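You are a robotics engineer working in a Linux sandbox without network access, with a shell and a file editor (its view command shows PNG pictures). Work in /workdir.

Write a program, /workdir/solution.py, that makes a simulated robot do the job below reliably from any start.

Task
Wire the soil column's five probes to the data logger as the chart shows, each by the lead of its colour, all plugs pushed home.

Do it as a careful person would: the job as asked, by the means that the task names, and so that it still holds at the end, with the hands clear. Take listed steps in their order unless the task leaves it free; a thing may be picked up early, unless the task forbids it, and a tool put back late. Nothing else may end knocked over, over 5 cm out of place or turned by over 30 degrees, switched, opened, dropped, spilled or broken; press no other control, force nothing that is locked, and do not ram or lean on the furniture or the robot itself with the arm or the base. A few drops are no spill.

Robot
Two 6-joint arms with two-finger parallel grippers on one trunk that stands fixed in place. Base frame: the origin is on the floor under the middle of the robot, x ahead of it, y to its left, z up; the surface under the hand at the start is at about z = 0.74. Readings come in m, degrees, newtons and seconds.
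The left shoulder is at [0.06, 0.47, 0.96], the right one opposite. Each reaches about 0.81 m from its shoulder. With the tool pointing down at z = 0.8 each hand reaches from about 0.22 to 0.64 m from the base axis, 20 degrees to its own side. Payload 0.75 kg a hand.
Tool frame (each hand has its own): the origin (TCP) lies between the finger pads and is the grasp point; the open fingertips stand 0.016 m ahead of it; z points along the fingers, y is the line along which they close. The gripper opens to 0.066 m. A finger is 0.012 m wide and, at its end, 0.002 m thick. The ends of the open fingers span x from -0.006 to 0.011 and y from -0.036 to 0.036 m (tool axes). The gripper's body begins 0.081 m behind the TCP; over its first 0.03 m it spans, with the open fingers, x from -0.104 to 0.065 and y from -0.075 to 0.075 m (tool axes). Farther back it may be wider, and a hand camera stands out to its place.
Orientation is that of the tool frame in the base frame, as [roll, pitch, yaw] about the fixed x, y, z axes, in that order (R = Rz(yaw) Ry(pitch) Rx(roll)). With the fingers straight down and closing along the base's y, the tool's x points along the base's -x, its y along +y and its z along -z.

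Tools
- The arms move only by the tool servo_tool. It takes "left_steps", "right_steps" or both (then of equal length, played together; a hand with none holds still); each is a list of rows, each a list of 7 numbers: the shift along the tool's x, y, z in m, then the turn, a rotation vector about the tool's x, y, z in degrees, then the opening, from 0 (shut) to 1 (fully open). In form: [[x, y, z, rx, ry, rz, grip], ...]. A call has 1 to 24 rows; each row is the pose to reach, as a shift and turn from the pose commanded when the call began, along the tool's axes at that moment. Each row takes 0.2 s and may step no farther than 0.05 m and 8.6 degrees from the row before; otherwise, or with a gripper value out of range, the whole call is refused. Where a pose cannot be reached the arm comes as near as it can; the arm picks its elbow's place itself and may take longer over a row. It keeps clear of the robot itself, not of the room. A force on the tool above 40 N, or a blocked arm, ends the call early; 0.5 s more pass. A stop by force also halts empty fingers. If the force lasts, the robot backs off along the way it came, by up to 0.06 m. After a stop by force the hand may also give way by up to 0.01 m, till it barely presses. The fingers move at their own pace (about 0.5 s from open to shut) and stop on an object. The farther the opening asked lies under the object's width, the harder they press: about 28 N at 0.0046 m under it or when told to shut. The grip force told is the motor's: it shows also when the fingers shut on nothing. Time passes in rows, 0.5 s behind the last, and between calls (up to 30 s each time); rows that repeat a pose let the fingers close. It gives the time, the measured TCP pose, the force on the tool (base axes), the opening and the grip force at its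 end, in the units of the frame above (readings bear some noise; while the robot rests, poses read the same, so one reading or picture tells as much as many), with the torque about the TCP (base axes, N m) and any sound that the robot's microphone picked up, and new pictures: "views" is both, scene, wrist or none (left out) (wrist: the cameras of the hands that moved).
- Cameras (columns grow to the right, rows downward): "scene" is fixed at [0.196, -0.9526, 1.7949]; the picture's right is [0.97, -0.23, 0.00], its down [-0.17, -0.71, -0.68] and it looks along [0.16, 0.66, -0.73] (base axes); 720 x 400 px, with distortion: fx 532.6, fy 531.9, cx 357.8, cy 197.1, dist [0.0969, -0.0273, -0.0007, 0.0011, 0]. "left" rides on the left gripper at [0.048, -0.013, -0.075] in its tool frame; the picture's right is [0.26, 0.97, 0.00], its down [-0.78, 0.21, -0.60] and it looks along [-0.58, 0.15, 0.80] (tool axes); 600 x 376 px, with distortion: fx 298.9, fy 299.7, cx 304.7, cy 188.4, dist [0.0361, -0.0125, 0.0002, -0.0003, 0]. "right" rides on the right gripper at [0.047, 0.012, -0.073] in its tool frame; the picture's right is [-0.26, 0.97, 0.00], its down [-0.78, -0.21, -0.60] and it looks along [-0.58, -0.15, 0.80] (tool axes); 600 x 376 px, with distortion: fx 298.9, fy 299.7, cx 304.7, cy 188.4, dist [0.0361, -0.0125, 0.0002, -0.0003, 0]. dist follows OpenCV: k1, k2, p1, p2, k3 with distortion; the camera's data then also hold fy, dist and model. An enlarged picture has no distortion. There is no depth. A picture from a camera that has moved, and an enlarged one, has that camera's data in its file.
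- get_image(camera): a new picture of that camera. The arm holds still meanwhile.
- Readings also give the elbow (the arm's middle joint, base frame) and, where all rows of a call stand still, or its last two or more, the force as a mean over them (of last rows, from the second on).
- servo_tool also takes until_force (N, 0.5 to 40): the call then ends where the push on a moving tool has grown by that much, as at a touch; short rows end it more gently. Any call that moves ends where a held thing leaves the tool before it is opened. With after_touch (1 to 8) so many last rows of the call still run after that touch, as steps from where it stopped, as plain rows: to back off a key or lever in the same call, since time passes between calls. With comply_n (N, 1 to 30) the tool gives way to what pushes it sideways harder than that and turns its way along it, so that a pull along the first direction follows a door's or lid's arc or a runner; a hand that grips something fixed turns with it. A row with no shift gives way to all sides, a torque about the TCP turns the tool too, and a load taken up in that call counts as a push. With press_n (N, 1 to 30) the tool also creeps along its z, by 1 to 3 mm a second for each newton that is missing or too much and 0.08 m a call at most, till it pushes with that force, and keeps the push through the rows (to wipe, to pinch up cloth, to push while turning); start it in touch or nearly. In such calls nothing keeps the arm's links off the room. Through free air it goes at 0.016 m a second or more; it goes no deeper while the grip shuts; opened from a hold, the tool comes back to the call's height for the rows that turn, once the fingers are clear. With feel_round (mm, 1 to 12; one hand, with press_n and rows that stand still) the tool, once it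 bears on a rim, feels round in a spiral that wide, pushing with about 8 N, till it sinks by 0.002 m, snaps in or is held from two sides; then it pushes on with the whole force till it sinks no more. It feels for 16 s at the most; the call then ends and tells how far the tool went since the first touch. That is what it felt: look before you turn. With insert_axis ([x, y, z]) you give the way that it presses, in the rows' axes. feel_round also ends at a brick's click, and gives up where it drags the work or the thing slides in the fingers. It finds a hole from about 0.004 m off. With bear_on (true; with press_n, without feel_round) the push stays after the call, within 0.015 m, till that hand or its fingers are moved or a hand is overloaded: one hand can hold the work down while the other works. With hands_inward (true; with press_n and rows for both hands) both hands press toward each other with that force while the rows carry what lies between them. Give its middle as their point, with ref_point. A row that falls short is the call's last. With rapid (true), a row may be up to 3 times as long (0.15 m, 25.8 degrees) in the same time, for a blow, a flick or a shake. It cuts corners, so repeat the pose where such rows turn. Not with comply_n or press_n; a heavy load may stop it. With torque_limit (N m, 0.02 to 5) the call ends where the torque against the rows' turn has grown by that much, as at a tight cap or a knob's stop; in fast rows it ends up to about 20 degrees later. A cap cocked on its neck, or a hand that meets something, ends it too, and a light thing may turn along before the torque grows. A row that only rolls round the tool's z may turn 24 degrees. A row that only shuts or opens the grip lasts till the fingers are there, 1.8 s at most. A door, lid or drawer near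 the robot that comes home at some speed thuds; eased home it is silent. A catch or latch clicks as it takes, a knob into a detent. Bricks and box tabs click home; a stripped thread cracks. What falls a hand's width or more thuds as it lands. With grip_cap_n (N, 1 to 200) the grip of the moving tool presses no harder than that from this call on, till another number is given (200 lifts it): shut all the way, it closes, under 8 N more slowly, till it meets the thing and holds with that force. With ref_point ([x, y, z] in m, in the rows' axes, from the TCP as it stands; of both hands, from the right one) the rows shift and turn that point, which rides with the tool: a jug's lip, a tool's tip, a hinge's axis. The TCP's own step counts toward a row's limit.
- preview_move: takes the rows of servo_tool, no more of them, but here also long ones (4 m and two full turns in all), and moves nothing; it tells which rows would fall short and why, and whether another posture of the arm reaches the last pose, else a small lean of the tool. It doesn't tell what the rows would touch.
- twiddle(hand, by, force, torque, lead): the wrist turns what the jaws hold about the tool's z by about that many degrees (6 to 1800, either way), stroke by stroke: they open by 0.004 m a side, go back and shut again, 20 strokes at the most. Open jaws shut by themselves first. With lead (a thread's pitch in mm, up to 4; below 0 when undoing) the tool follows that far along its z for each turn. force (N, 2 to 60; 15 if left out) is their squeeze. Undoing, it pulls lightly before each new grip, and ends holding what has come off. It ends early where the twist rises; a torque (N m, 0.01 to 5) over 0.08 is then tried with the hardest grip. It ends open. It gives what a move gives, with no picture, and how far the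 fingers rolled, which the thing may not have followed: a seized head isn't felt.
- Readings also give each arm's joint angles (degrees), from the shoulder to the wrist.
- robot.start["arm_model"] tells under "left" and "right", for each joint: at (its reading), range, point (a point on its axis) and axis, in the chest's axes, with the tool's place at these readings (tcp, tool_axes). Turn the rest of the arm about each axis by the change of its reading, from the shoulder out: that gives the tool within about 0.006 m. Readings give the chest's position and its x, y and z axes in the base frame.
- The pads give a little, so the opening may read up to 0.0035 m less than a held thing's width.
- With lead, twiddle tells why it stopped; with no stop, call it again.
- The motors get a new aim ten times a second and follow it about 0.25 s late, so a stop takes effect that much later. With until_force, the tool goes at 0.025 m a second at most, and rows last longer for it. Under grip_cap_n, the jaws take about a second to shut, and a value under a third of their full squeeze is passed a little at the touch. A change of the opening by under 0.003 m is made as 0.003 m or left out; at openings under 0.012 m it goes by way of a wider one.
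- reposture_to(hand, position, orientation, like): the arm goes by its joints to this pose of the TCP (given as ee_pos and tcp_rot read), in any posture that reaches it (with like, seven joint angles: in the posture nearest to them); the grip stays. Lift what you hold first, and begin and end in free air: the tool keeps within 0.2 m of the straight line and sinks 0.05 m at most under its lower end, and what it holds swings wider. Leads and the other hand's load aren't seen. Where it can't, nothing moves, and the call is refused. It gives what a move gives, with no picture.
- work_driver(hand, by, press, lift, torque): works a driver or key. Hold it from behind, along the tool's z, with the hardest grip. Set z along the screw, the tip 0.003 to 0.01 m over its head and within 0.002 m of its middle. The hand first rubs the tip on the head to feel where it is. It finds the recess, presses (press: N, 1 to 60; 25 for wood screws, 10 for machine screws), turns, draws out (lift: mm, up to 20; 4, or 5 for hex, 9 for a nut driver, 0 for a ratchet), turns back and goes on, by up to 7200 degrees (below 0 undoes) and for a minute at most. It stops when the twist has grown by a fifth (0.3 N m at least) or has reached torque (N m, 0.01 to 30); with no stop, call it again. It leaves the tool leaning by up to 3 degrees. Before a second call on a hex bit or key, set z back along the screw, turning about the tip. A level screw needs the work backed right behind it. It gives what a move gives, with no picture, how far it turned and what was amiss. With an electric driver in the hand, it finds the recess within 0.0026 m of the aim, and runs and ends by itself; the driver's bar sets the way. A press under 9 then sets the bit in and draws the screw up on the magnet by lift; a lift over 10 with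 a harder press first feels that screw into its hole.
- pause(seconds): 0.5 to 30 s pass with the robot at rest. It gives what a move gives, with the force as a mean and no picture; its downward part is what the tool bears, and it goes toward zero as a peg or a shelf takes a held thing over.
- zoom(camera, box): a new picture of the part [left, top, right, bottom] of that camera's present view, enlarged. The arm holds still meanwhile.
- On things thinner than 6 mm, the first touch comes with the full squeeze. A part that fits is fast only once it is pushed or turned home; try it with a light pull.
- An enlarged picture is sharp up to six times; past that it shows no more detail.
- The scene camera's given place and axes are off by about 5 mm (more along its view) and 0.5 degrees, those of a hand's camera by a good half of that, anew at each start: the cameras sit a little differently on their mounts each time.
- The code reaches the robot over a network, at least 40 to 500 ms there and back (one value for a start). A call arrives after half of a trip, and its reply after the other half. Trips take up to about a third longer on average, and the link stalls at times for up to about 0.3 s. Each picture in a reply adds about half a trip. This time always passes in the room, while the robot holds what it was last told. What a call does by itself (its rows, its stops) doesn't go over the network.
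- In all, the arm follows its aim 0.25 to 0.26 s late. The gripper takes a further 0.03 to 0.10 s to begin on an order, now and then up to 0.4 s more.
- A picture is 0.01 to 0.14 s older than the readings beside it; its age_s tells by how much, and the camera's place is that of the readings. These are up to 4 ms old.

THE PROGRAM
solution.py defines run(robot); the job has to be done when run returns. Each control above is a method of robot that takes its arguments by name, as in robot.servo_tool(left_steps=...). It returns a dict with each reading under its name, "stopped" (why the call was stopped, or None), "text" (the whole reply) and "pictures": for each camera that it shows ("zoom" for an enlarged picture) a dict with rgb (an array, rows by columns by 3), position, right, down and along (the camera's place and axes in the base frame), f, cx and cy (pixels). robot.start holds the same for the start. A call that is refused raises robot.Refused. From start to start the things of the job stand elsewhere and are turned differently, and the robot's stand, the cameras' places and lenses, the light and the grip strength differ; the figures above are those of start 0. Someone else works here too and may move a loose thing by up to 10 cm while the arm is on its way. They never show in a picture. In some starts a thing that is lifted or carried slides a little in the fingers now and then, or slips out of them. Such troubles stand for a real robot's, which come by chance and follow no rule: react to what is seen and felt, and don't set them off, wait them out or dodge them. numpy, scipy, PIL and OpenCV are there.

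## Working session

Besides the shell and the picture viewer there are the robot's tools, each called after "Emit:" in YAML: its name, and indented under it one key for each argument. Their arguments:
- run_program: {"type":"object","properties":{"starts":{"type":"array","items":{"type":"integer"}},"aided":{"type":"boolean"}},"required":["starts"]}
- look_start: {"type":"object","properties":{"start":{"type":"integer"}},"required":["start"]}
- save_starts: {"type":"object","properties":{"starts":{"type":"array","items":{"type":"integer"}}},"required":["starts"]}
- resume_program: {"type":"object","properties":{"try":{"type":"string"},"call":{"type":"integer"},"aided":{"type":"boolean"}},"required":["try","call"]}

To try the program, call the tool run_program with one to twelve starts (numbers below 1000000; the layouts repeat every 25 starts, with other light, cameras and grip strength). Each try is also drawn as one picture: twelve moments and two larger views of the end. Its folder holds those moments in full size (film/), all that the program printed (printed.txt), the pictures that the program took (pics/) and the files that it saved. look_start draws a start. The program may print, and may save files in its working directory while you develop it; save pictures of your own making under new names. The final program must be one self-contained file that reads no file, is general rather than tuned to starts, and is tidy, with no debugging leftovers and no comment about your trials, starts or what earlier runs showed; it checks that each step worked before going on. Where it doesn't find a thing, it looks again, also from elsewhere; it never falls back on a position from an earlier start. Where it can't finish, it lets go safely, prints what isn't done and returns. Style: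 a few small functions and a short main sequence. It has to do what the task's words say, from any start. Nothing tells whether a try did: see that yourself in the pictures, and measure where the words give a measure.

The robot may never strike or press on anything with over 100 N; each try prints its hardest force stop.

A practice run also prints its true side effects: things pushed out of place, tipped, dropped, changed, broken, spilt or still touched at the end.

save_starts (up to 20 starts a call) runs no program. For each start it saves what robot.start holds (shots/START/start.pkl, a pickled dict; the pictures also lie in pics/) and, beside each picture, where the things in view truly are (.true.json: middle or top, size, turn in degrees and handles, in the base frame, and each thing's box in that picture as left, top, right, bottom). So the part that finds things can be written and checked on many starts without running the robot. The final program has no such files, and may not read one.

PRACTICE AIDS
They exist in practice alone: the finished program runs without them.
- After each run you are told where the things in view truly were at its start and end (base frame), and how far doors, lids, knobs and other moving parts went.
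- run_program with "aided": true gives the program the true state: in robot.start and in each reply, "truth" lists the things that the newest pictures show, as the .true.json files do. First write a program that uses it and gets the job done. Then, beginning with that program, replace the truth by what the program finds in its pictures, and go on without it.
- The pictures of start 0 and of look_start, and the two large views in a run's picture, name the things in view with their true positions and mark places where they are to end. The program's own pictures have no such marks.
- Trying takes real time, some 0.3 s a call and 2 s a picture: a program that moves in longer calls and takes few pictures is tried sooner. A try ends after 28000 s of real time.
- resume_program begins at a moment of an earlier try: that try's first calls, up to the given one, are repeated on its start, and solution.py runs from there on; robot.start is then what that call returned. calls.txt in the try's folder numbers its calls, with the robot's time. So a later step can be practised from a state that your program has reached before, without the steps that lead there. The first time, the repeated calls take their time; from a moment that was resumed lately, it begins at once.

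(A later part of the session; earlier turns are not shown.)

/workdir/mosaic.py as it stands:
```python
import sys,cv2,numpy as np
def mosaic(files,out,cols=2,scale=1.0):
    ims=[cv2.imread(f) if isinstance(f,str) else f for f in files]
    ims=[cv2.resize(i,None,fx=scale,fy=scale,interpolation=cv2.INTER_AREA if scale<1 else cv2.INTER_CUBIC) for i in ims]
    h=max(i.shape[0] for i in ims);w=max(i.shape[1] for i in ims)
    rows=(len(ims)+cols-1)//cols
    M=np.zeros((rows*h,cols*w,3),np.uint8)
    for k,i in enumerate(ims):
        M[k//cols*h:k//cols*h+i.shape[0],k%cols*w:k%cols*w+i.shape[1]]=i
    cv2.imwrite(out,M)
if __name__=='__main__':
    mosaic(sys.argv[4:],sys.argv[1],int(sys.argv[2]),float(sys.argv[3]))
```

View /workdir/v/a.png

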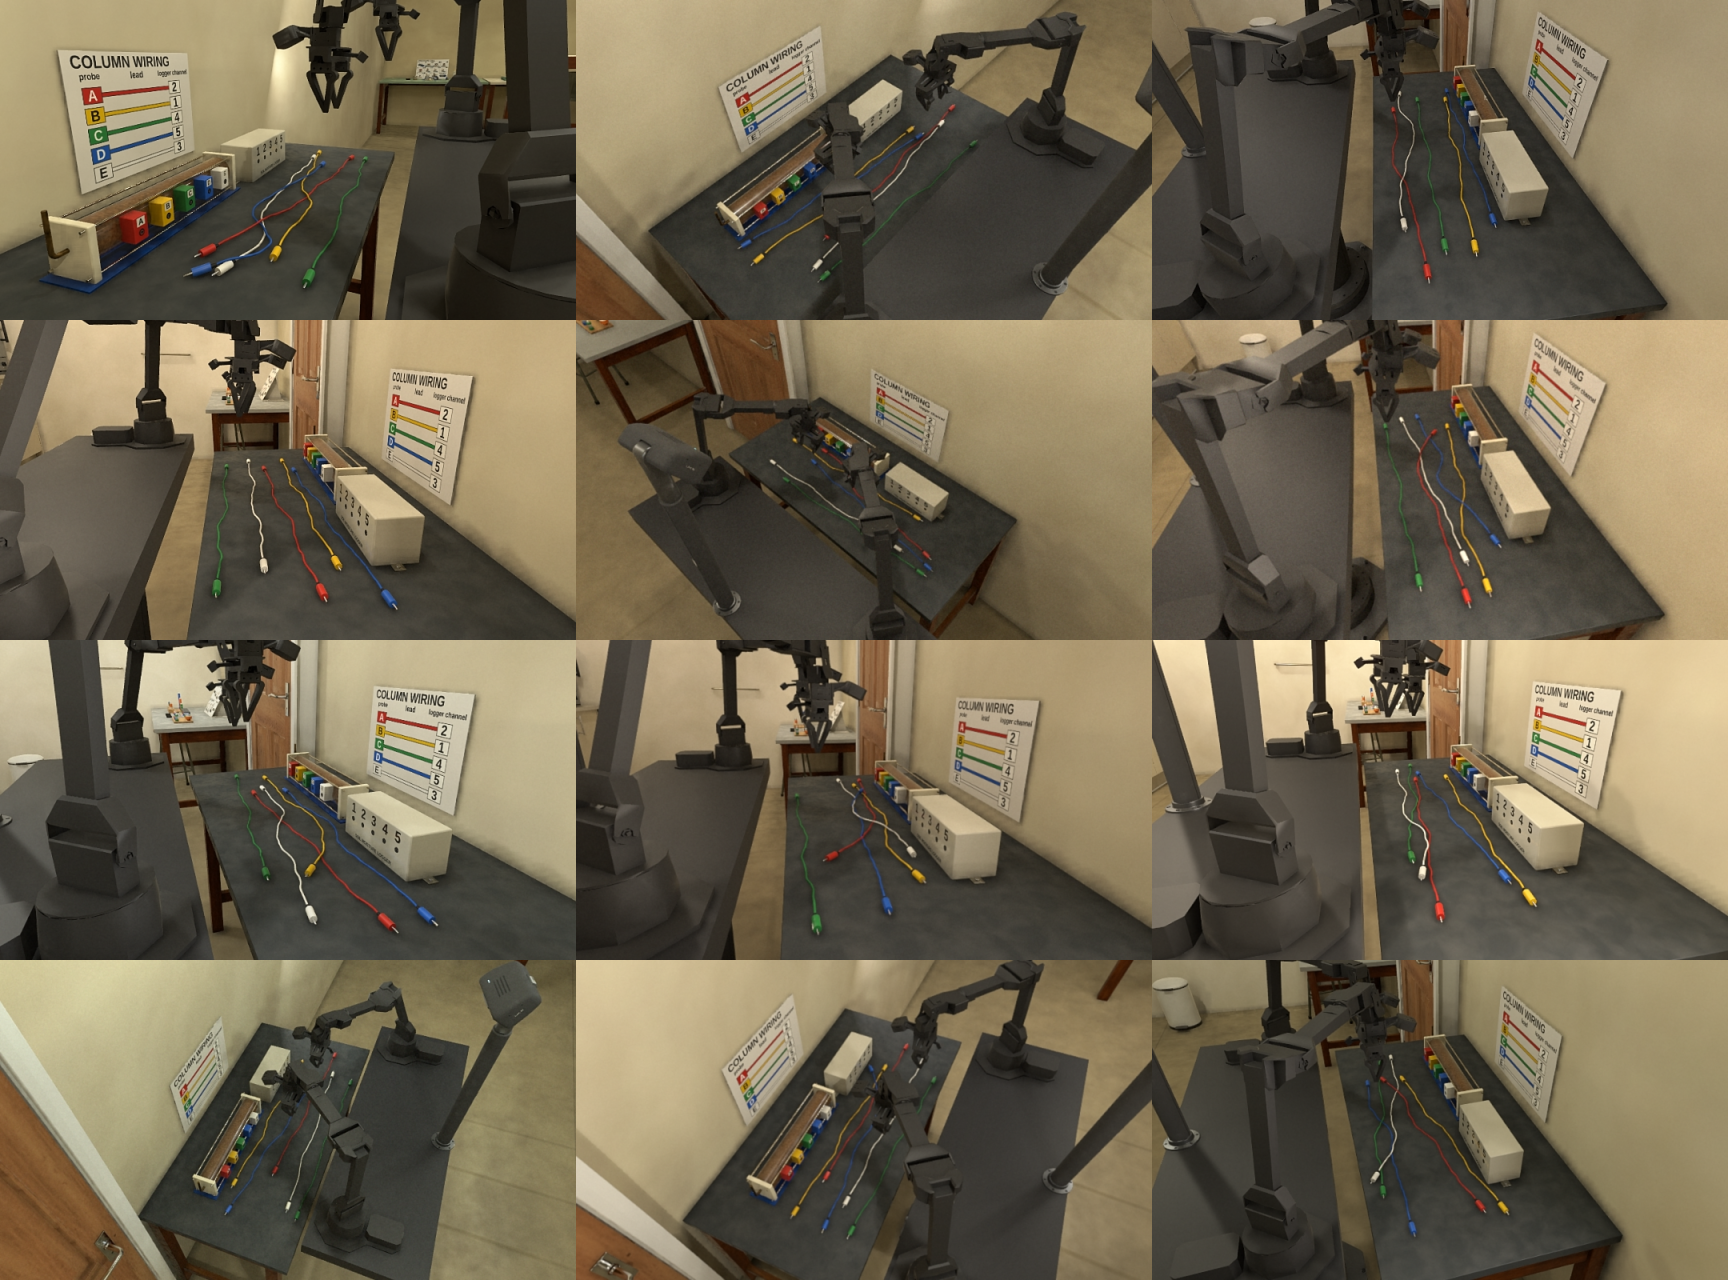

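View /workdir/v/b.png

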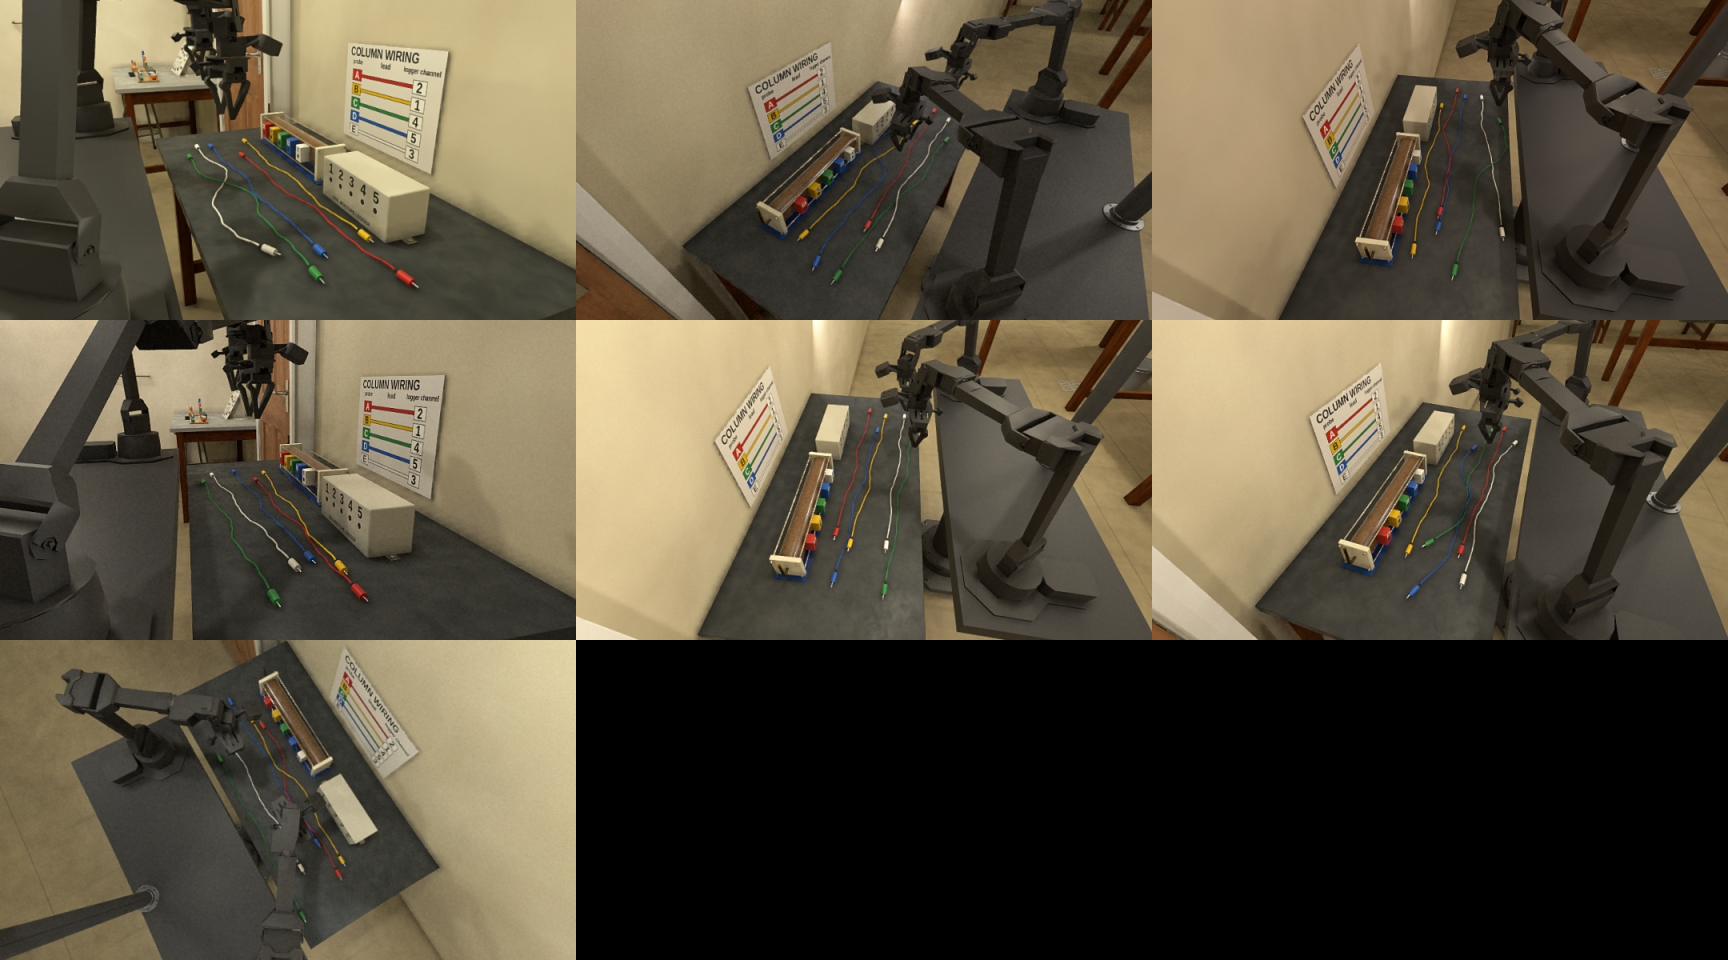

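```bash
cd /workdir; cat > t0.py <<'E'
import json,pickle,numpy as np,cv2
from scipy.spatial.transform import Rotation as Rot
def rays(p,uv):
    K=np.array([[p['f'],0,p['cx']],[0,p.get('fy',p['f']),p['cy']],[0,0,1]])
    n=cv2.undistortPoints(np.array(uv,float).reshape(-1,1,2),K,p['dist']).reshape(-1,2)
    d=np.c_[n,np.ones(len(n))]@np.array([p['right'],p['down'],p['along']])
    return d/np.linalg.norm(d,axis=1)[:,None]
for s in range(25):
    d=pickle.load(open(f'shots/{s}/start.pkl','rb'))
    out=f'{s:2d}'
    for c in ('left','right','scene'):
        p=d['pictures'][c]
        th=json.load(open(f'shots/{s}/pics/000_{c}.true.json'))['things']
        E=[]
        for t in th:
            if 'plug' in t['name'] and 'box' in t:
                b=t['box']
                r=rays(p,[[(b[0]+b[2])/2,(b[1]+b[3])/2]])[0]
                q=p['position']+r*(0.747-p['position'][2])/r[2]
                E.append(q[:2]-t['centre'][:2])
        out+=f' {c} n={len(E)} '+(str(np.round(np.median(E,axis=0)*1000)) if E else '')
    R=Rot.from_euler('xyz',d['left_tcp_rot'],degrees=True).as_matrix()
    p=d['pictures']['left']
    print(out, np.round(R.T@(p['position']-d['left_ee_pos']),4), np.round(R.T@p['along'],3))
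E
python3 t0.py
```

```text
 0 left n=4 [  9. -12.] right n=5 [ 13. -10.] scene n=9 [-5.  7.] [ 0.0484 -0.0127 -0.0746] [-0.577  0.151  0.803]
 1 left n=4 [-18.  11.] right n=4 [-1. 18.] scene n=10 [13.  1.] [ 0.0478 -0.0127 -0.0749] [-0.577  0.154  0.802]
 2 left n=4 [-11.  11.] right n=3 [ 7. -9.] scene n=10 [ 0. 17.] [ 0.0481 -0.0124 -0.0751] [-0.577  0.154  0.802]
 3 left n=4 [  8. -26.] right n=4 [-5.  7.] scene n=9 [-6. -4.] [ 0.0483 -0.0126 -0.075 ] [-0.576  0.154  0.802]
 4 left n=4 [24. 17.] right n=4 [ -2. -15.] scene n=10 [ -7. -27.] [ 0.0486 -0.0125 -0.075 ] [-0.577  0.153  0.802]
 5 left n=3 [38. 18.] right n=5 [ 25. -14.] scene n=10 [ 1. 23.] [ 0.0479 -0.0125 -0.075 ] [-0.578  0.153  0.802]
 6 left n=4 [-18.  -2.] right n=5 [  4. -19.] scene n=10 [-1.  9.] [ 0.0482 -0.0129 -0.0749] [-0.578  0.152  0.802]
 7 left n=3 [-1. -5.] right n=4 [-6.  9.] scene n=10 [1. 4.] [ 0.0484 -0.0126 -0.0749] [-0.576  0.154  0.803]
 8 left n=4 [ 23. -28.] right n=5 [-7.  4.] scene n=10 [2. 1.] [ 0.0486 -0.0131 -0.0749] [-0.578  0.152  0.802]
 9 left n=4 [-13.   1.] right n=5 [ 5. -7.] scene n=10 [-4. -1.] [ 0.0485 -0.0125 -0.0749] [-0.577  0.153  0.802]
10 left n=4 [-0. -9.] right n=5 [10. 14.] scene n=10 [-12.  -3.] [ 0.0479 -0.0128 -0.0748] [-0.576  0.153  0.803]
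11 left n=5 [-37.   4.] right n=3 [ 34. -14.] scene n=10 [  2. -11.] [ 0.0485 -0.0125 -0.075 ] [-0.578  0.151  0.802]
12 left n=6 [-17.  27.] right n=3 [ 4. 14.] scene n=10 [  3. -16.] [ 0.0485 -0.0126 -0.0748] [-0.575  0.153  0.804]
13 left n=3 [-14. -18.] right n=4 [-11. -16.] scene n=10 [-13. -25.] [ 0.0485 -0.0124 -0.075 ] [-0.579  0.153  0.801]
14 left n=5 [-4. -4.] right n=3 [  7. -25.] scene n=10 [ 8. 15.] [ 0.0486 -0.0127 -0.0748] [-0.577  0.153  0.803]
15 left n=4 [-9. 18.] right n=4 [-24.  22.] scene n=8 [ 3. -1.] [ 0.0485 -0.0129 -0.0751] [-0.576  0.154  0.803]
16 left n=4 [-1. 11.] right n=5 [  1. -26.] scene n=9 [  5. -11.] [ 0.048  -0.0127 -0.0751] [-0.578  0.152  0.802]
17 left n=5 [9. 8.] right n=5 [-1. 26.] scene n=9 [-3. -5.] [ 0.0482 -0.013  -0.0748] [-0.577  0.153  0.802]
18 left n=4 [-14. -20.] right n=4 [-20.  17.] scene n=10 [ 1. 12.] [ 0.0478 -0.0127 -0.0747] [-0.576  0.152  0.803]
19 left n=4 [-21. -15.] right n=5 [ -7. -23.] scene n=9 [ 2. 10.] [ 0.0484 -0.0126 -0.075 ] [-0.575  0.153  0.804]
20 left n=3 [  1. -19.] right n=4 [ 18. -20.] scene n=10 [  3. -14.] [ 0.0479 -0.0126 -0.0748] [-0.577  0.15   0.803]
21 left n=4 [-6. 34.] right n=5 [-16.   6.] scene n=10 [-3.  8.] [ 0.0482 -0.0125 -0.075 ] [-0.576  0.152  0.803]
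22 left n=3 [-22. -21.] right n=4 [17. -9.] scene n=9 [ 1. -7.] [ 0.0482 -0.0131 -0.0751] [-0.577  0.153  0.802]
23 left n=6 [ 3. 30.] right n=3 [-28.   1.] scene n=9 [7. 1.] [ 0.0482 -0.0125 -0.0752] [-0.576  0.152  0.803]
24 left n=4 [-21.  -6.] right n=4 [-7.  5.] scene n=8 [-7.  5.] [ 0.0481 -0.0125 -0.0747] [-0.578  0.152  0.802]
```

```bash
cd /workdir; cat > explib.py <<'E'
import pickle, numpy as np, cv2
from scipy.spatial.transform import Rotation as Rot
np.set_printoptions(precision=4, suppress=True, linewidth=200)
LOG=[]
class Rec:
    def __init__(s, robot):
        s.r=robot; s.last=dict(robot.start); s.Refused=robot.Refused; s.start=robot.start
        LOG.append(('start',{},dict(robot.start)))
    def __getattr__(s,n):
        f=getattr(s.r,n)
        def g(**k):
            o=f(**k); LOG.append((n,k,dict(o)))
            if n!='preview_move': s.last.update(o)
            return o
        return g
def dump():
    pickle.dump(LOG,open('log.pkl','wb'))
def pose(r,h):
    return np.array(r.last[h+'_ee_pos'],float), Rot.from_euler('xyz',r.last[h+'_tcp_rot'],degrees=True).as_matrix()
def tool(heading,tilt,roll=0):
    """pin heading (deg about z), forward tilt, roll about the pin"""
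    base=np.diag([-1.,1,-1])
    return Rot.from_euler('z',heading,degrees=True).as_matrix()@Rot.from_euler('x',roll,degrees=True).as_matrix()@Rot.from_euler('y',-tilt,degrees=True).as_matrix()@base
def rows_to(p0,R0,p1,R1,g,step=0.03,astep=7,n=None):
    d=R0.T@(np.array(p1)-p0); w=Rot.from_matrix(R0.T@R1).as_rotvec(degrees=True)
    n=n or int(max(1,np.ceil(np.linalg.norm(d)/step),np.ceil(np.linalg.norm(w)/astep)))
    return [[*(d*k/n),*(w*k/n),g] for k in range(1,n+1)]
GRIP={'left':1.0,'right':1.0}
def go(r,h,p,R=None,g=None,step=0.03,**k):
    p0,R0=pose(r,h)
    if g is not None: GRIP[h]=g
    rows=rows_to(p0,R0,p,R0 if R is None else R,GRIP[h],step)
    rows=[[float(x) for x in a] for a in rows]
    o=r.servo_tool(**{h+'_steps':rows},**k)
    p1,R1=pose(r,h)
    print(h,'go',np.array(p),'err mm',(p1-p)*1000,'deg',Rot.from_matrix(R1@(R0 if R is None else R).T).as_rotvec(degrees=True).round(1),'F',o[h+'_ft_force'],o['stopped'],'t',o['t'])
    return o
def shift(r,h,d,g=None,n=1,**k):
    p0,R0=pose(r,h)
    if g is not None: GRIP[h]=g
    rows=rows_to(p0,R0,p0+np.array(d),R0,GRIP[h],n=n)
    o=r.servo_tool(**{h+'_steps':[[float(x) for x in a] for a in rows]},**k)
    p1,R1=pose(r,h)
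    print(h,'shift',np.array(d)*1000,'got',(p1-p0)*1000,'F',o[h+'_ft_force'],o['stopped'],'w',o[h+'_width'],'t',o['t'])
    return o
E
cat > e1.py <<'E'
def run(robot):
    r=Rec(robot)
    try:
        print(r.start.keys())
        go(r,'left',[0.42,0.2,0.90],tool(0,30))
        o=go(r,'left',[0.42,0.2,0.90],tool(0,30),views='wrist')
        print(o['text'])
        go(r,'right',[0.42,-0.2,0.90],tool(0,30))
        go(r,'right',[0.42,-0.2,0.90],tool(0,30),views='both')
        o=r.zoom(camera='left',box=[200,100,400,225]); print(o['text']); print({k:v for k,v in o['pictures']['zoom'].items() if k!='rgb'},o['pictures']['zoom']['rgb'].shape)
        o=r.zoom(camera='right',box=[200,100,400,300]); print({k:v for k,v in o['pictures']['zoom'].items() if k!='rgb'},o['pictures']['zoom']['rgb'].shape)
        o=r.zoom(camera='right',box=[0,0,600,376]); print({k:v for k,v in o['pictures']['zoom'].items() if k!='rgb'},o['pictures']['zoom']['rgb'].shape)
        go(r,'left',[0.50,0.2,0.82],tool(0,30),views='wrist')
        go(r,'right',[0.50,-0.2,0.82],tool(0,30),views='wrist')
        for ax in (1,2,0):
            for sg in (1,-1):
                for k in range(8):
                    d=np.zeros(3); d[ax]=sg*0.002
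                    shift(r,'right',d)
        shift(r,'right',[0,0,0],g=0.2,n=4,views='wrist')
        shift(r,'left',[0,0,0],g=0.2,n=4,views='both')
    finally:
        dump()
E
cat explib.py e1.py > solution.py
```

```text
(no output)
```

Emit:
run_program:
  starts: [0]
  aided: true

```text
start 0: the program ran to its end; ended at 64 s after 59 calls; force stops 0; side effects: none; picture: runs/004_start0/film.png
truly, at the start (base frame, m): red lead middle [0.492, -0.068, 0.743]; red plug middle [0.525, 0.294, 0.747], turned 180.0 degrees; red plug middle [0.458, -0.431, 0.747], turned -4.0 degrees; yellow lead middle [0.505, 0.019, 0.744]; yellow plug middle [0.519, 0.382, 0.747], turned -4.0 degrees; yellow plug middle [0.494, -0.345, 0.747], turned 178.0 degrees; green lead middle [0.262, -0.02, 0.743]; green plug middle [0.272, 0.345, 0.747], turned 178.0 degrees; green plug middle [0.253, -0.385, 0.747], turned 173.0 degrees; blue lead middle [0.374, 0.036, 0.743]; blue plug middle [0.368, 0.401, 0.747], turned 164.0 degrees; blue plug middle [0.38, -0.329, 0.747], turned -180.0 degrees; white lead middle [0.304, 0.015, 0.743]; white plug middle [0.312, 0.38, 0.747], turned 4.0 degrees; white plug middle [0.295, -0.35, 0.747], turned 178.0 degrees
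truly, at the end (base frame, m): red lead middle [0.492, -0.068, 0.743]; red plug middle [0.525, 0.294, 0.747], turned 180.0 degrees; red plug middle [0.458, -0.431, 0.747], turned -4.0 degrees; yellow lead middle [0.505, 0.019, 0.744]; yellow plug middle [0.519, 0.382, 0.747], turned -4.0 degrees; yellow plug middle [0.494, -0.345, 0.747], turned 178.0 degrees; green lead middle [0.262, -0.02, 0.743]; green plug middle [0.272, 0.345, 0.747], turned 178.0 degrees; green plug middle [0.253, -0.385, 0.747], turned 173.0 degrees; blue lead middle [0.374, 0.036, 0.743]; blue plug middle [0.368, 0.401, 0.747], turned 164.0 degrees; blue plug middle [0.38, -0.329, 0.747], turned -180.0 degrees; white lead middle [0.304, 0.015, 0.743]; white plug middle [0.312, 0.38, 0.747], turned 4.0 degrees; white plug middle [0.295, -0.35, 0.747], turned 178.0 degrees
ot [-0.5 -0.8  0.2] F [1.9, 1.5, -4.6] None w 0.0661 t 32.9
right shift [0. 0. 2.] got [-0.1  0.   3. ] F [2.2, 1.8, -4.3] None w 0.0661 t 33.9
right shift [0. 0. 2.] got [0.2 0.  2.1] F [1.1, 1.8, -4.6] None w 0.0661 t 34.9
right shift [0. 0. 2.] got [-0.4 -0.2  1.6] F [2.0, 1.9, -5.6] None w 0.0661 t 35.9
right shift [ 0.  0. -2.] got [0.3 0.  0.4] F [3.3, 1.9, -3.4] None w 0.0661 t 36.8
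right shift [ 0.  0. -2.] got [0.6 0.1 0.6] F [2.4, 2.6, -2.8] None w 0.0661 t 37.9
right shift [ 0.  0. -2.] got [0.5 0.2 0.5] F [1.8, 2.3, -2.5] None w 0.0661 t 38.8
right shift [ 0.  0. -2.] got [1.  0.7 0.8] F [0.0, 1.4, 0.1] None w 0.0661 t 39.8
right shift [ 0.  0. -2.] got [0.9 0.4 0.2] F [0.8, 1.2, 1.2] None w 0.0661 t 41.0
right shift [ 0.  0. -2.] got [0.7 0.5 0.5] F [1.0, 1.2, 0.4] None w 0.0661 t 42.0
right shift [ 0.  0. -2.] got [0.5 0.4 0.3] F [1.6, 2.2, 1.2] None w 0.0661 t 43.0
right shift [ 0.  0. -2.] got [0.6 0.5 0. ] F [-0.2, -0.5, 2.6] None w 0.0661 t 44.0
right shift [2. 0. 0.] got [-0.1  0.  -0.1] F [-3.0, -2.6, 1.5] None w 0.0661 t 45.0
right shift [2. 0. 0.] got [ 0.7  0.4 -0.3] F [-6.6, -5.1, 1.4] None w 0.0661 t 46.0
right shift [2. 0. 0.] got [ 1.7 -0.8  0.1] F [-7.0, -5.6, 1.8] None w 0.0661 t 47.1
right shift [2. 0. 0.] got [ 1.8  0.6 -0.5] F [-6.9, -5.4, 1.7] None w 0.0661 t 48.1
right shift [2. 0. 0.] got [2.3 0.3 0.7] F [-6.8, -5.2, 2.2] None w 0.0661 t 49.0
right shift [2. 0. 0.] got [ 2.2 -0.9 -0.3] F [-7.3, -6.0, 1.6] None w 0.0661 t 50.0
right shift [2. 0. 0.] got [1.9 0.7 0.4] F [-6.7, -5.5, 1.4] None w 0.0661 t 51.1
right shift [2. 0. 0.] got [ 2.1 -0.3 -0.3] F [-7.6, -5.9, 1.2] None w 0.0661 t 52.0
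right shift [-2.  0.  0.] got [0.3 0.  0.1] F [-2.1, -1.2, 1.8] None w 0.0661 t 53.0
right shift [-2.  0.  0.] got [ 0.2 -0.2  0. ] F [2.0, 0.9, 1.6] None w 0.0661 t 54.0
right shift [-2.  0.  0.] got [-1.8  0.3 -1.2] F [3.8, 2.0, 0.3] None w 0.0661 t 55.0
right shift [-2.  0.  0.] got [-3.2 -1.4 -2.9] F [5.1, 2.5, 0.7] None w 0.0661 t 56.0
right shift [-2.  0.  0.] got [-3.  -0.2 -2.4] F [4.6, 3.3, 0.2] None w 0.0661 t 57.0
right shift [-2.  0.  0.] got [-2.   0.  -1.3] F [5.0, 3.8, -1.2] None w 0.0661 t 58.0
right shift [-2.  0.  0.] got [-2.2 -0.3 -1.9] F [4.7, 5.4, -0.8] None w 0.0661 t 59.0
right shift [-2.  0.  0.] got [-1.8  0.1 -1. ] F [5.5, 5.0, -2.6] None w 0.0661 t 59.9
right shift [0 0 0] got [-1.   0.4 -0.7] F [5.6, 4.0, -2.5] None w 0.0129 t 61.9
left shift [0 0 0] got [0.3 0.4 0.1] F [-1.3, 1.5, 1.1] None w 0.0136 t 64.0
```

```bash
cd /workdir; ls -R runs/004_start0 | head -60; head -75 runs/004_start0/printed.txt | cut -c1-330; python3 mosaic.py v/a.png 3 1 $(ls runs/004_start0/pics/*.png | tail -n +4)
```

```text
runs/004_start0:
calls.txt
film
film.png
log.pkl
pics
printed.txt
solution.py

runs/004_start0/film:
00_0s.png
01_6s.png
02_7s.png
03_19s.png
04_25s.png
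05_30s.png
06_36s.png
07_41s.png
08_46s.png
09_57s.png
10_64s.png
11_64s.png

runs/004_start0/pics:
000_left.json
000_left.png
000_right.json
000_right.png
000_scene.json
000_scene.png
002_left.json
002_left.png
005_right.json
005_right.png
005_scene.json
005_scene.png
006_zoom.json
006_zoom.png
007_zoom.json
007_zoom.png
008_zoom.json
008_zoom.png
009_left.json
009_left.png
010_right.json
010_right.png
068_right.json
068_right.png
069_left.json
069_left.png
069_scene.json
069_scene.png
dict_keys(['stopped', 'text', 't', 'left_ee_pos', 'left_tcp_rot', 'left_ft_force', 'left_torque', 'left_width', 'left_grip_force', 'left_joint angles', 'left_elbow', 'right_ee_pos', 'right_tcp_rot', 'right_ft_force', 'right_torque', 'right_width', 'right_grip_force', 'right_joint angles', 'right_elbow', 'chest position', 'chest 
left go [0.42 0.2  0.9 ] err mm [ 0.  -3.7  7.9] deg [-1.   0.1 -0. ] F [0.9, -1.3, 3.6] None t 2.6
left go [0.42 0.2  0.9 ] err mm [0.4 0.1 0.4] deg [-0.3 -0.4 -0.3] F [0.1, -1.0, 3.4] None t 3.6
t: 3.6
left_ee_pos: [0.4204, 0.2001, 0.9004]
left_tcp_rot: [-179.6, 30.4, 179.9]
left_ft_force: [0.1, -1.0, 3.4]
left_torque: [0.1, 0.07, 0.08]
left_width: 0.0661
left_grip_force: 0.1
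left_joint angles: [46.0, 12.7, 0.0, 111.1, -34.6, 39.1, 69.7]
left_elbow: [0.146, 0.3809, 1.24]
right_ee_pos: [0.3016, -0.1863, 1.1081]
right_tcp_rot: [-179.5, -0.3, -179.9]
right_ft_force: [0.7, 0.7, 2.2]
right_torque: [-0.07, 0.06, -0.02]
right_width: 0.0661
right_grip_force: 0.0
right_joint angles: [49.7, 3.8, 0.0, 76.1, -0.1, 100.7, 49.5]
right_elbow: [0.1109, -0.4089, 1.2548]
left joints allow a turn about the tool's z of: [240.0, -100.0]
chest position: [0.0001, 0.0001, 0.96]
chest axes: [[1.0, 0.0, 0.0], [0.0, 1.0, 0.0], [0.0, 0.0, 1.0]]
right go [ 0.42 -0.2   0.9 ] err mm [0.6 0.3 7.2] deg [ 0.7 -0.2 -0.2] F [-0.1, 0.8, 3.4] None t 6.1
right go [ 0.42 -0.2   0.9 ] err mm [ 1.5 -0.6 -1.2] deg [-0.   0.  -0.2] F [0.9, 0.6, 3.1] None t 7.1
3.01 times; it has an f, cx and cy of its own
{'position': array([0.3408, 0.1882, 0.939 ]), 'right': array([-0.2215,  0.9657, -0.1353]), 'down': array([0.3665, 0.2111, 0.9061]), 'along': array([ 0.9037,  0.1511, -0.4007]), 'f': 900.6, 'cx': 313.9, 'cy': 265.7, 'age_s': 0.024} (377, 600, 3)
{'position': array([ 0.3442, -0.1879,  0.938 ]), 'right': array([0.2269, 0.9658, 0.1253]), 'down': array([ 0.3721, -0.2049,  0.9053]), 'along': array([ 0.9   , -0.1588, -0.4059]), 'f': 566.6, 'cx': 308.6, 'cy': 166.5, 'age_s': 0.038} (377, 600, 3)
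{'position': array([ 0.3441, -0.188 ,  0.9379]), 'right': array([0.2268, 0.9659, 0.1251]), 'down': array([ 0.3723, -0.2046,  0.9053]), 'along': array([ 0.9   , -0.1588, -0.406 ]), 'f': 303.8, 'cx': 302.3, 'cy': 188.7, 'age_s': 0.039} (377, 600, 3)
left go [0.5  0.2  0.82] err mm [-3.5  3.1 -3.3] deg [ 0.6  0.6 -0.1] F [-5.3, 3.7, 1.2] None t 10.2
right go [ 0.5  -0.2   0.82] err mm [-6.  -1.8 -1.5] deg [-0.4  0.5 -0. ] F [-5.5, -4.9, 2.2] None t 11.9
right shift [0. 2. 0.] got [ 2.8  1.8 -0.9] F [-7.6, -5.1, 1.8] None w 0.0661 t 13.1
right shift [0. 2. 0.] got [0.  2.4 0.5] F [-6.1, -4.7, 0.4] None w 0.0661 t 14.0
right shift [0. 2. 0.] got [0.1 2.4 0.2] F [-6.4, -6.0, 1.9] None w 0.0661 t 15.1
right shift [0. 2. 0.] got [ 0.4  2.1 -0.1] F [-5.4, -5.1, 1.9] None w 0.0661 t 16.1
right shift [0. 2. 0.] got [-0.9  2.2 -0.1] F [-5.3, -5.8, 2.3] None w 0.0661 t 17.0
right shift [0. 2. 0.] got [-0.2  1.5  0.1] F [-5.7, -6.5, 1.5] None w 0.0661 t 18.0
right shift [0. 2. 0.] got [-0.2  2.8 -0.6] F [-6.3, -6.5, 0.9] None w 0.0661 t 19.0
right shift [0. 2. 0.] got [ 1.   0.8 -0.2] F [-6.7, -5.8, 1.8] None w 0.0661 t 20.0
right shift [ 0. -2.  0.] got [0.  0.3 0. ] F [-5.1, -4.4, 1.8] None w 0.0661 t 21.0
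right shift [ 0. -2.  0.] got [ 0.5 -0.4  0. ] F [-2.8, -2.2, 1.7] None w 0.0661 t 22.0
right shift [ 0. -2.  0.] got [ 1.3 -1.1  0.1] F [1.1, 1.9, 1.9] None w 0.0661 t 23.0
right shift [ 0. -2.  0.] got [-0.7 -1.8 -1.6] F [2.8, 3.8, 0.7] None w 0.0661 t 23.9
right shift [ 0. -2.  0.] got [-1.3 -1.9 -2. ] F [3.3, 2.5, 0.2] None w 0.0661 t 24.9
right shift [ 0. -2.  0.] got [ 0.3 -2.3 -1.5] F [4.3, 3.9, -0.4] None w 0.0661 t 25.9
right shift [ 0. -2.  0.] got [ 0.  -2.9 -1.2] F [4.2, 3.8, -0.9] None w 0.0661 t 26.9
right shift [ 0. -2.  0.] got [-0.5 -1.8 -1.6] F [4.9, 4.6, -1.6] None w 0.0661 t 27.9
right shift [0. 0. 2.] got [-1.  -0.9 -0.9] F [4.4, 4.8, -2.5] None w 0.0661 t 29.0
right shift [0. 0. 2.] got [-0.4 -0.2 -0.2] F [2.4, 2.0, -2.4] None w 0.0661 t 30.0
right shift [0. 0. 2.] got [-0.6 -0.8 -0.2] F [2.5, 1.9, -3.3] None w 0.0661 t 30.9
right shift [0. 0. 2.] got [-0.4 -0.6 -0.2] F [2.3, 1.5, -4.2] None w 0.0661 t 31.9
right shift [0. 0. 2.] got [-0.5 -0.8  0.2] F [1.9, 1.5, -4.6] None w 0.0661 t 32.9
right shift [0. 0. 2.] got [-0.1  0.   3. ] F [2.2, 1.8, -4.3] None w 0.0661 t 33.9
right shift [0. 0. 2.] got [0.2 0.  2.1] F [1.1, 1.8, -4.6] None w 0.0661 t 34.9
right shift [0. 0. 2.] got [-0.4 -0.2  1.6] F [2.0, 1.9, -5.6] None w 0.0661 t 35.9
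right shift [ 0.  0. -2.] got [0.3 0.  0.4] F [3.3, 1.9, -3.4] None w 0.0661 t 36.8
right shift [ 0.  0. -2.] got [0.6 0.1 0.6] F [2.4, 2.6, -2.8] None w 0.0661 t 37.9
right shift [ 0.  0. -2.] got [0.5 0.2 0.5] F [1.8, 2.3, -2.5] None w 0.0661 t 38.8
right shift [ 0.  0. -2.] got [1.  0.7 0.8] F [0.0, 1.4, 0.1] None w 0.0661 t 39.8
right shift [ 0.  0. -2.] got [0.9 0.4 0.2] F [0.8, 1.2, 1.2] None w 0.0661 t 41.0
right shift [ 0.  0. -2.] got [0.7 0.5 0.5] F [1.0, 1.2, 0.4] None w 0.0661 t 42.0
right shift [ 0.  0. -2.] got [0.5 0.4 0.3] F [1.6, 2.2, 1.2] None w 0.0661 t 43.0
right shift [ 0.  0. -2.] got [0.6 0.5 0. ] F [-0.2, -0.5, 2.6] None w 0.0661 t 44.0
right shift [2. 0. 0.] got [-0.1  0.  -0.1] F [-3.0, -2.6, 1.5] None w 0.0661 t 45.0
right shift [2. 0. 0.] got [ 0.7  0.4 -0.3] F [-6.6, -5.1, 1.4] None w 0.0661 t 46.0
right shift [2. 0. 0.] got [ 1.7 -0.8  0.1] F [-7.0, -5.6, 1.8] None w 0.0661 t 47.1
right shift [2. 0. 0.] got [ 1.8  0.6 -0.5] F [-6.9, -5.4, 1.7] None w 0.0661 t 48.1
right shift [2. 0. 0.] got [2.3 0.3 0.7] F [-6.8, -5.2, 2.2] None w 0.0661 t 49.0
right shift [2. 0. 0.] got [ 2.2 -0.9 -0.3] F [-7.3, -6.0, 1.6] None w 0.0661 t 50.0
right shift [2. 0. 0.] got [1.9 0.7 0.4] F [-6.7, -5.5, 1.4] None w 0.0661 t 51.1
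right shift [2. 0. 0.] got [ 2.1 -0.3 -0.3] F [-7.6, -5.9, 1.2] None w 0.0661 t 52.0
right shift [-2.  0.  0.] got [0.3 0.  0.1] F [-2.1, -1.2, 1.8] None w 0.0661 t 53.0
right shift [-2.  0.  0.] got [ 0.2 -0.2  0. ] F [2.0, 0.9, 1.6] None w 0.0661 t 54.0
right shift [-2.  0.  0.] got [-1.8  0.3 -1.2] F [3.8, 2.0, 0.3] None w 0.0661 t 55.0
right shift [-2.  0.  0.] got [-3.2 -1.4 -2.9] F [5.1, 2.5, 0.7] None w 0.0661 t 56.0
```

View /workdir/v/a.png

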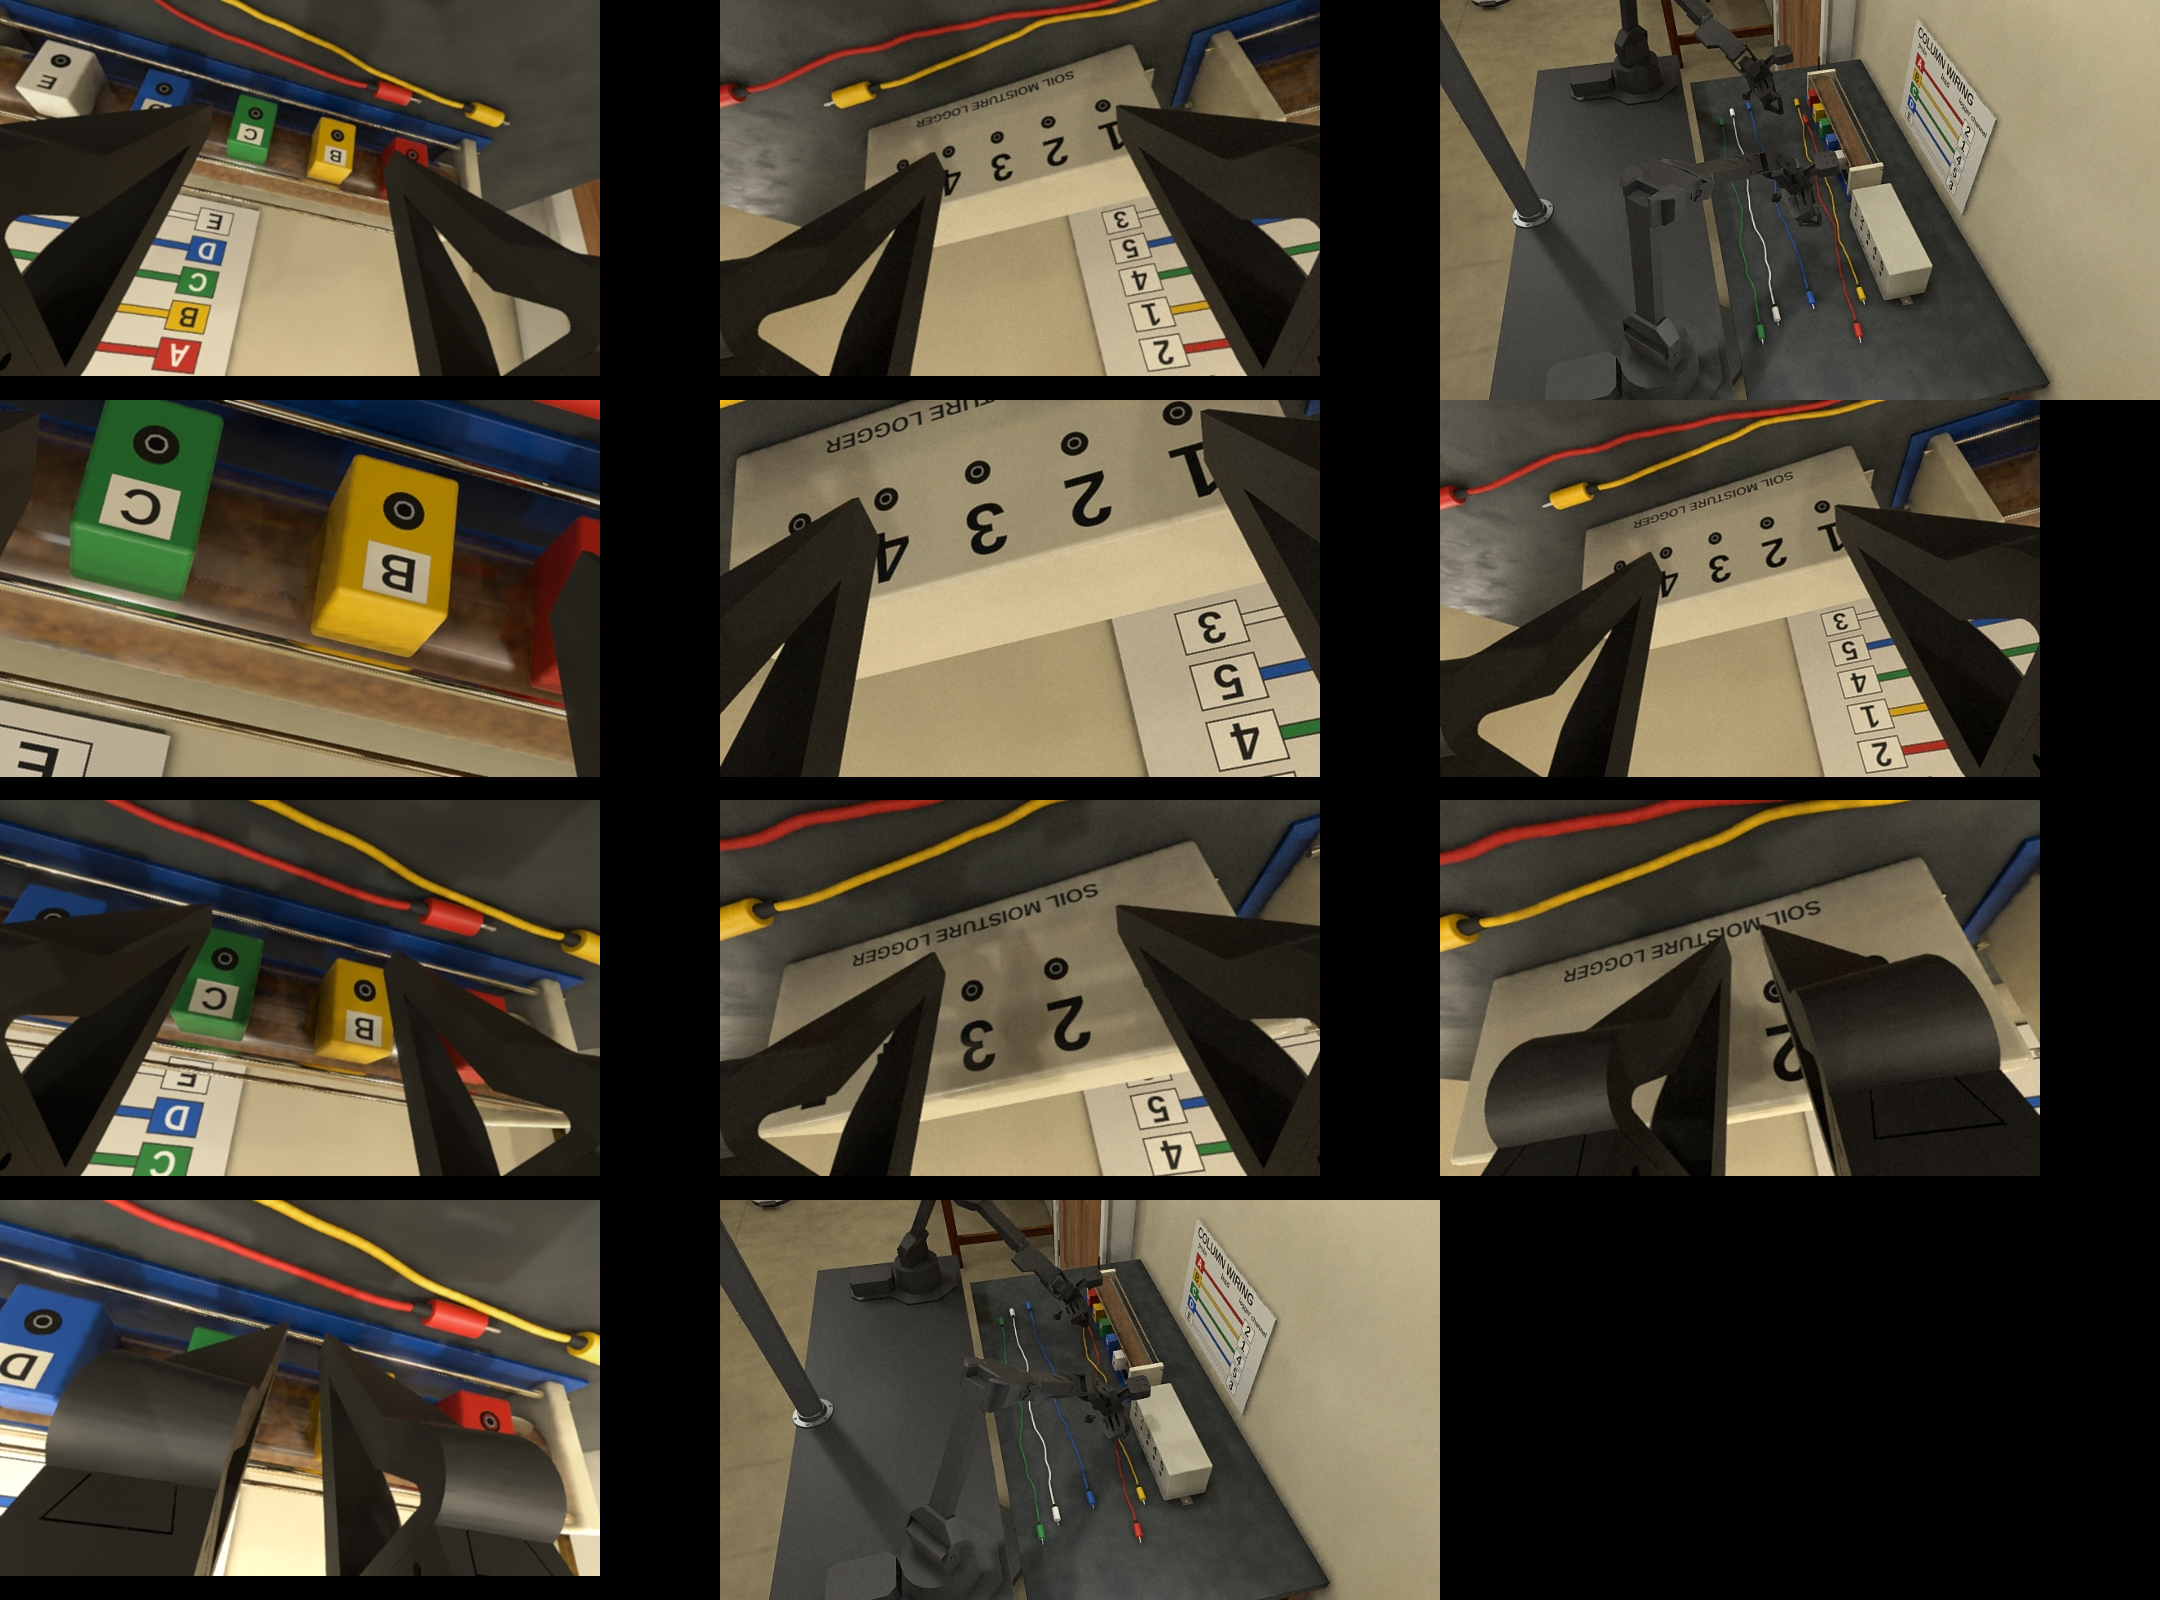

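```bash
cd /workdir; cat > e2.py <<'E'
def run(robot):
    r=Rec(robot)
    try:
        for h,s in (('left',1),('right',-1)):
            Y=0.22 if s>0 else -0.18
            P=0.40 if s>0 else -0.33
            seq=[([0.42,Y,0.95],tool(0,55)),([0.42,Y-0.1,0.92],tool(0,50)),([0.42,Y+0.1,0.92],tool(0,50)),([0.44,Y,0.88],tool(0,35,20)),([0.44,Y,0.88],tool(0,35,-20)),
                 ([0.48,Y,0.84],tool(0,25)),([0.48,Y,0.86],tool(0,0)),([0.47,Y-0.05*s,0.86],tool(0,10,-20*s)),([0.45,Y+0.05*s,0.9],tool(25*s,30)),([0.45,Y+0.1*s,0.9],tool(-25*s,30)),
                 ([0.40,P,0.95],tool(0,0)),([0.40,P,0.95],tool(45*s,0)),([0.40,P,0.93],tool(90*s,0)),([0.30,P,0.87],tool(90*s,0)),([0.48,P,0.87],tool(90*s,0)),([0.40,P,0.87],tool(90*s,25)),([0.32,P,0.85],tool(110*s,20)),([0.45,P,0.85],tool(70*s,20)),([0.35,P,1.0],tool(0,0))]
            for p,R in seq:
                go(r,h,p,R,views='wrist')
    finally:
        dump()
E
cat explib.py e2.py > solution.py
```

```text
(no output)
```

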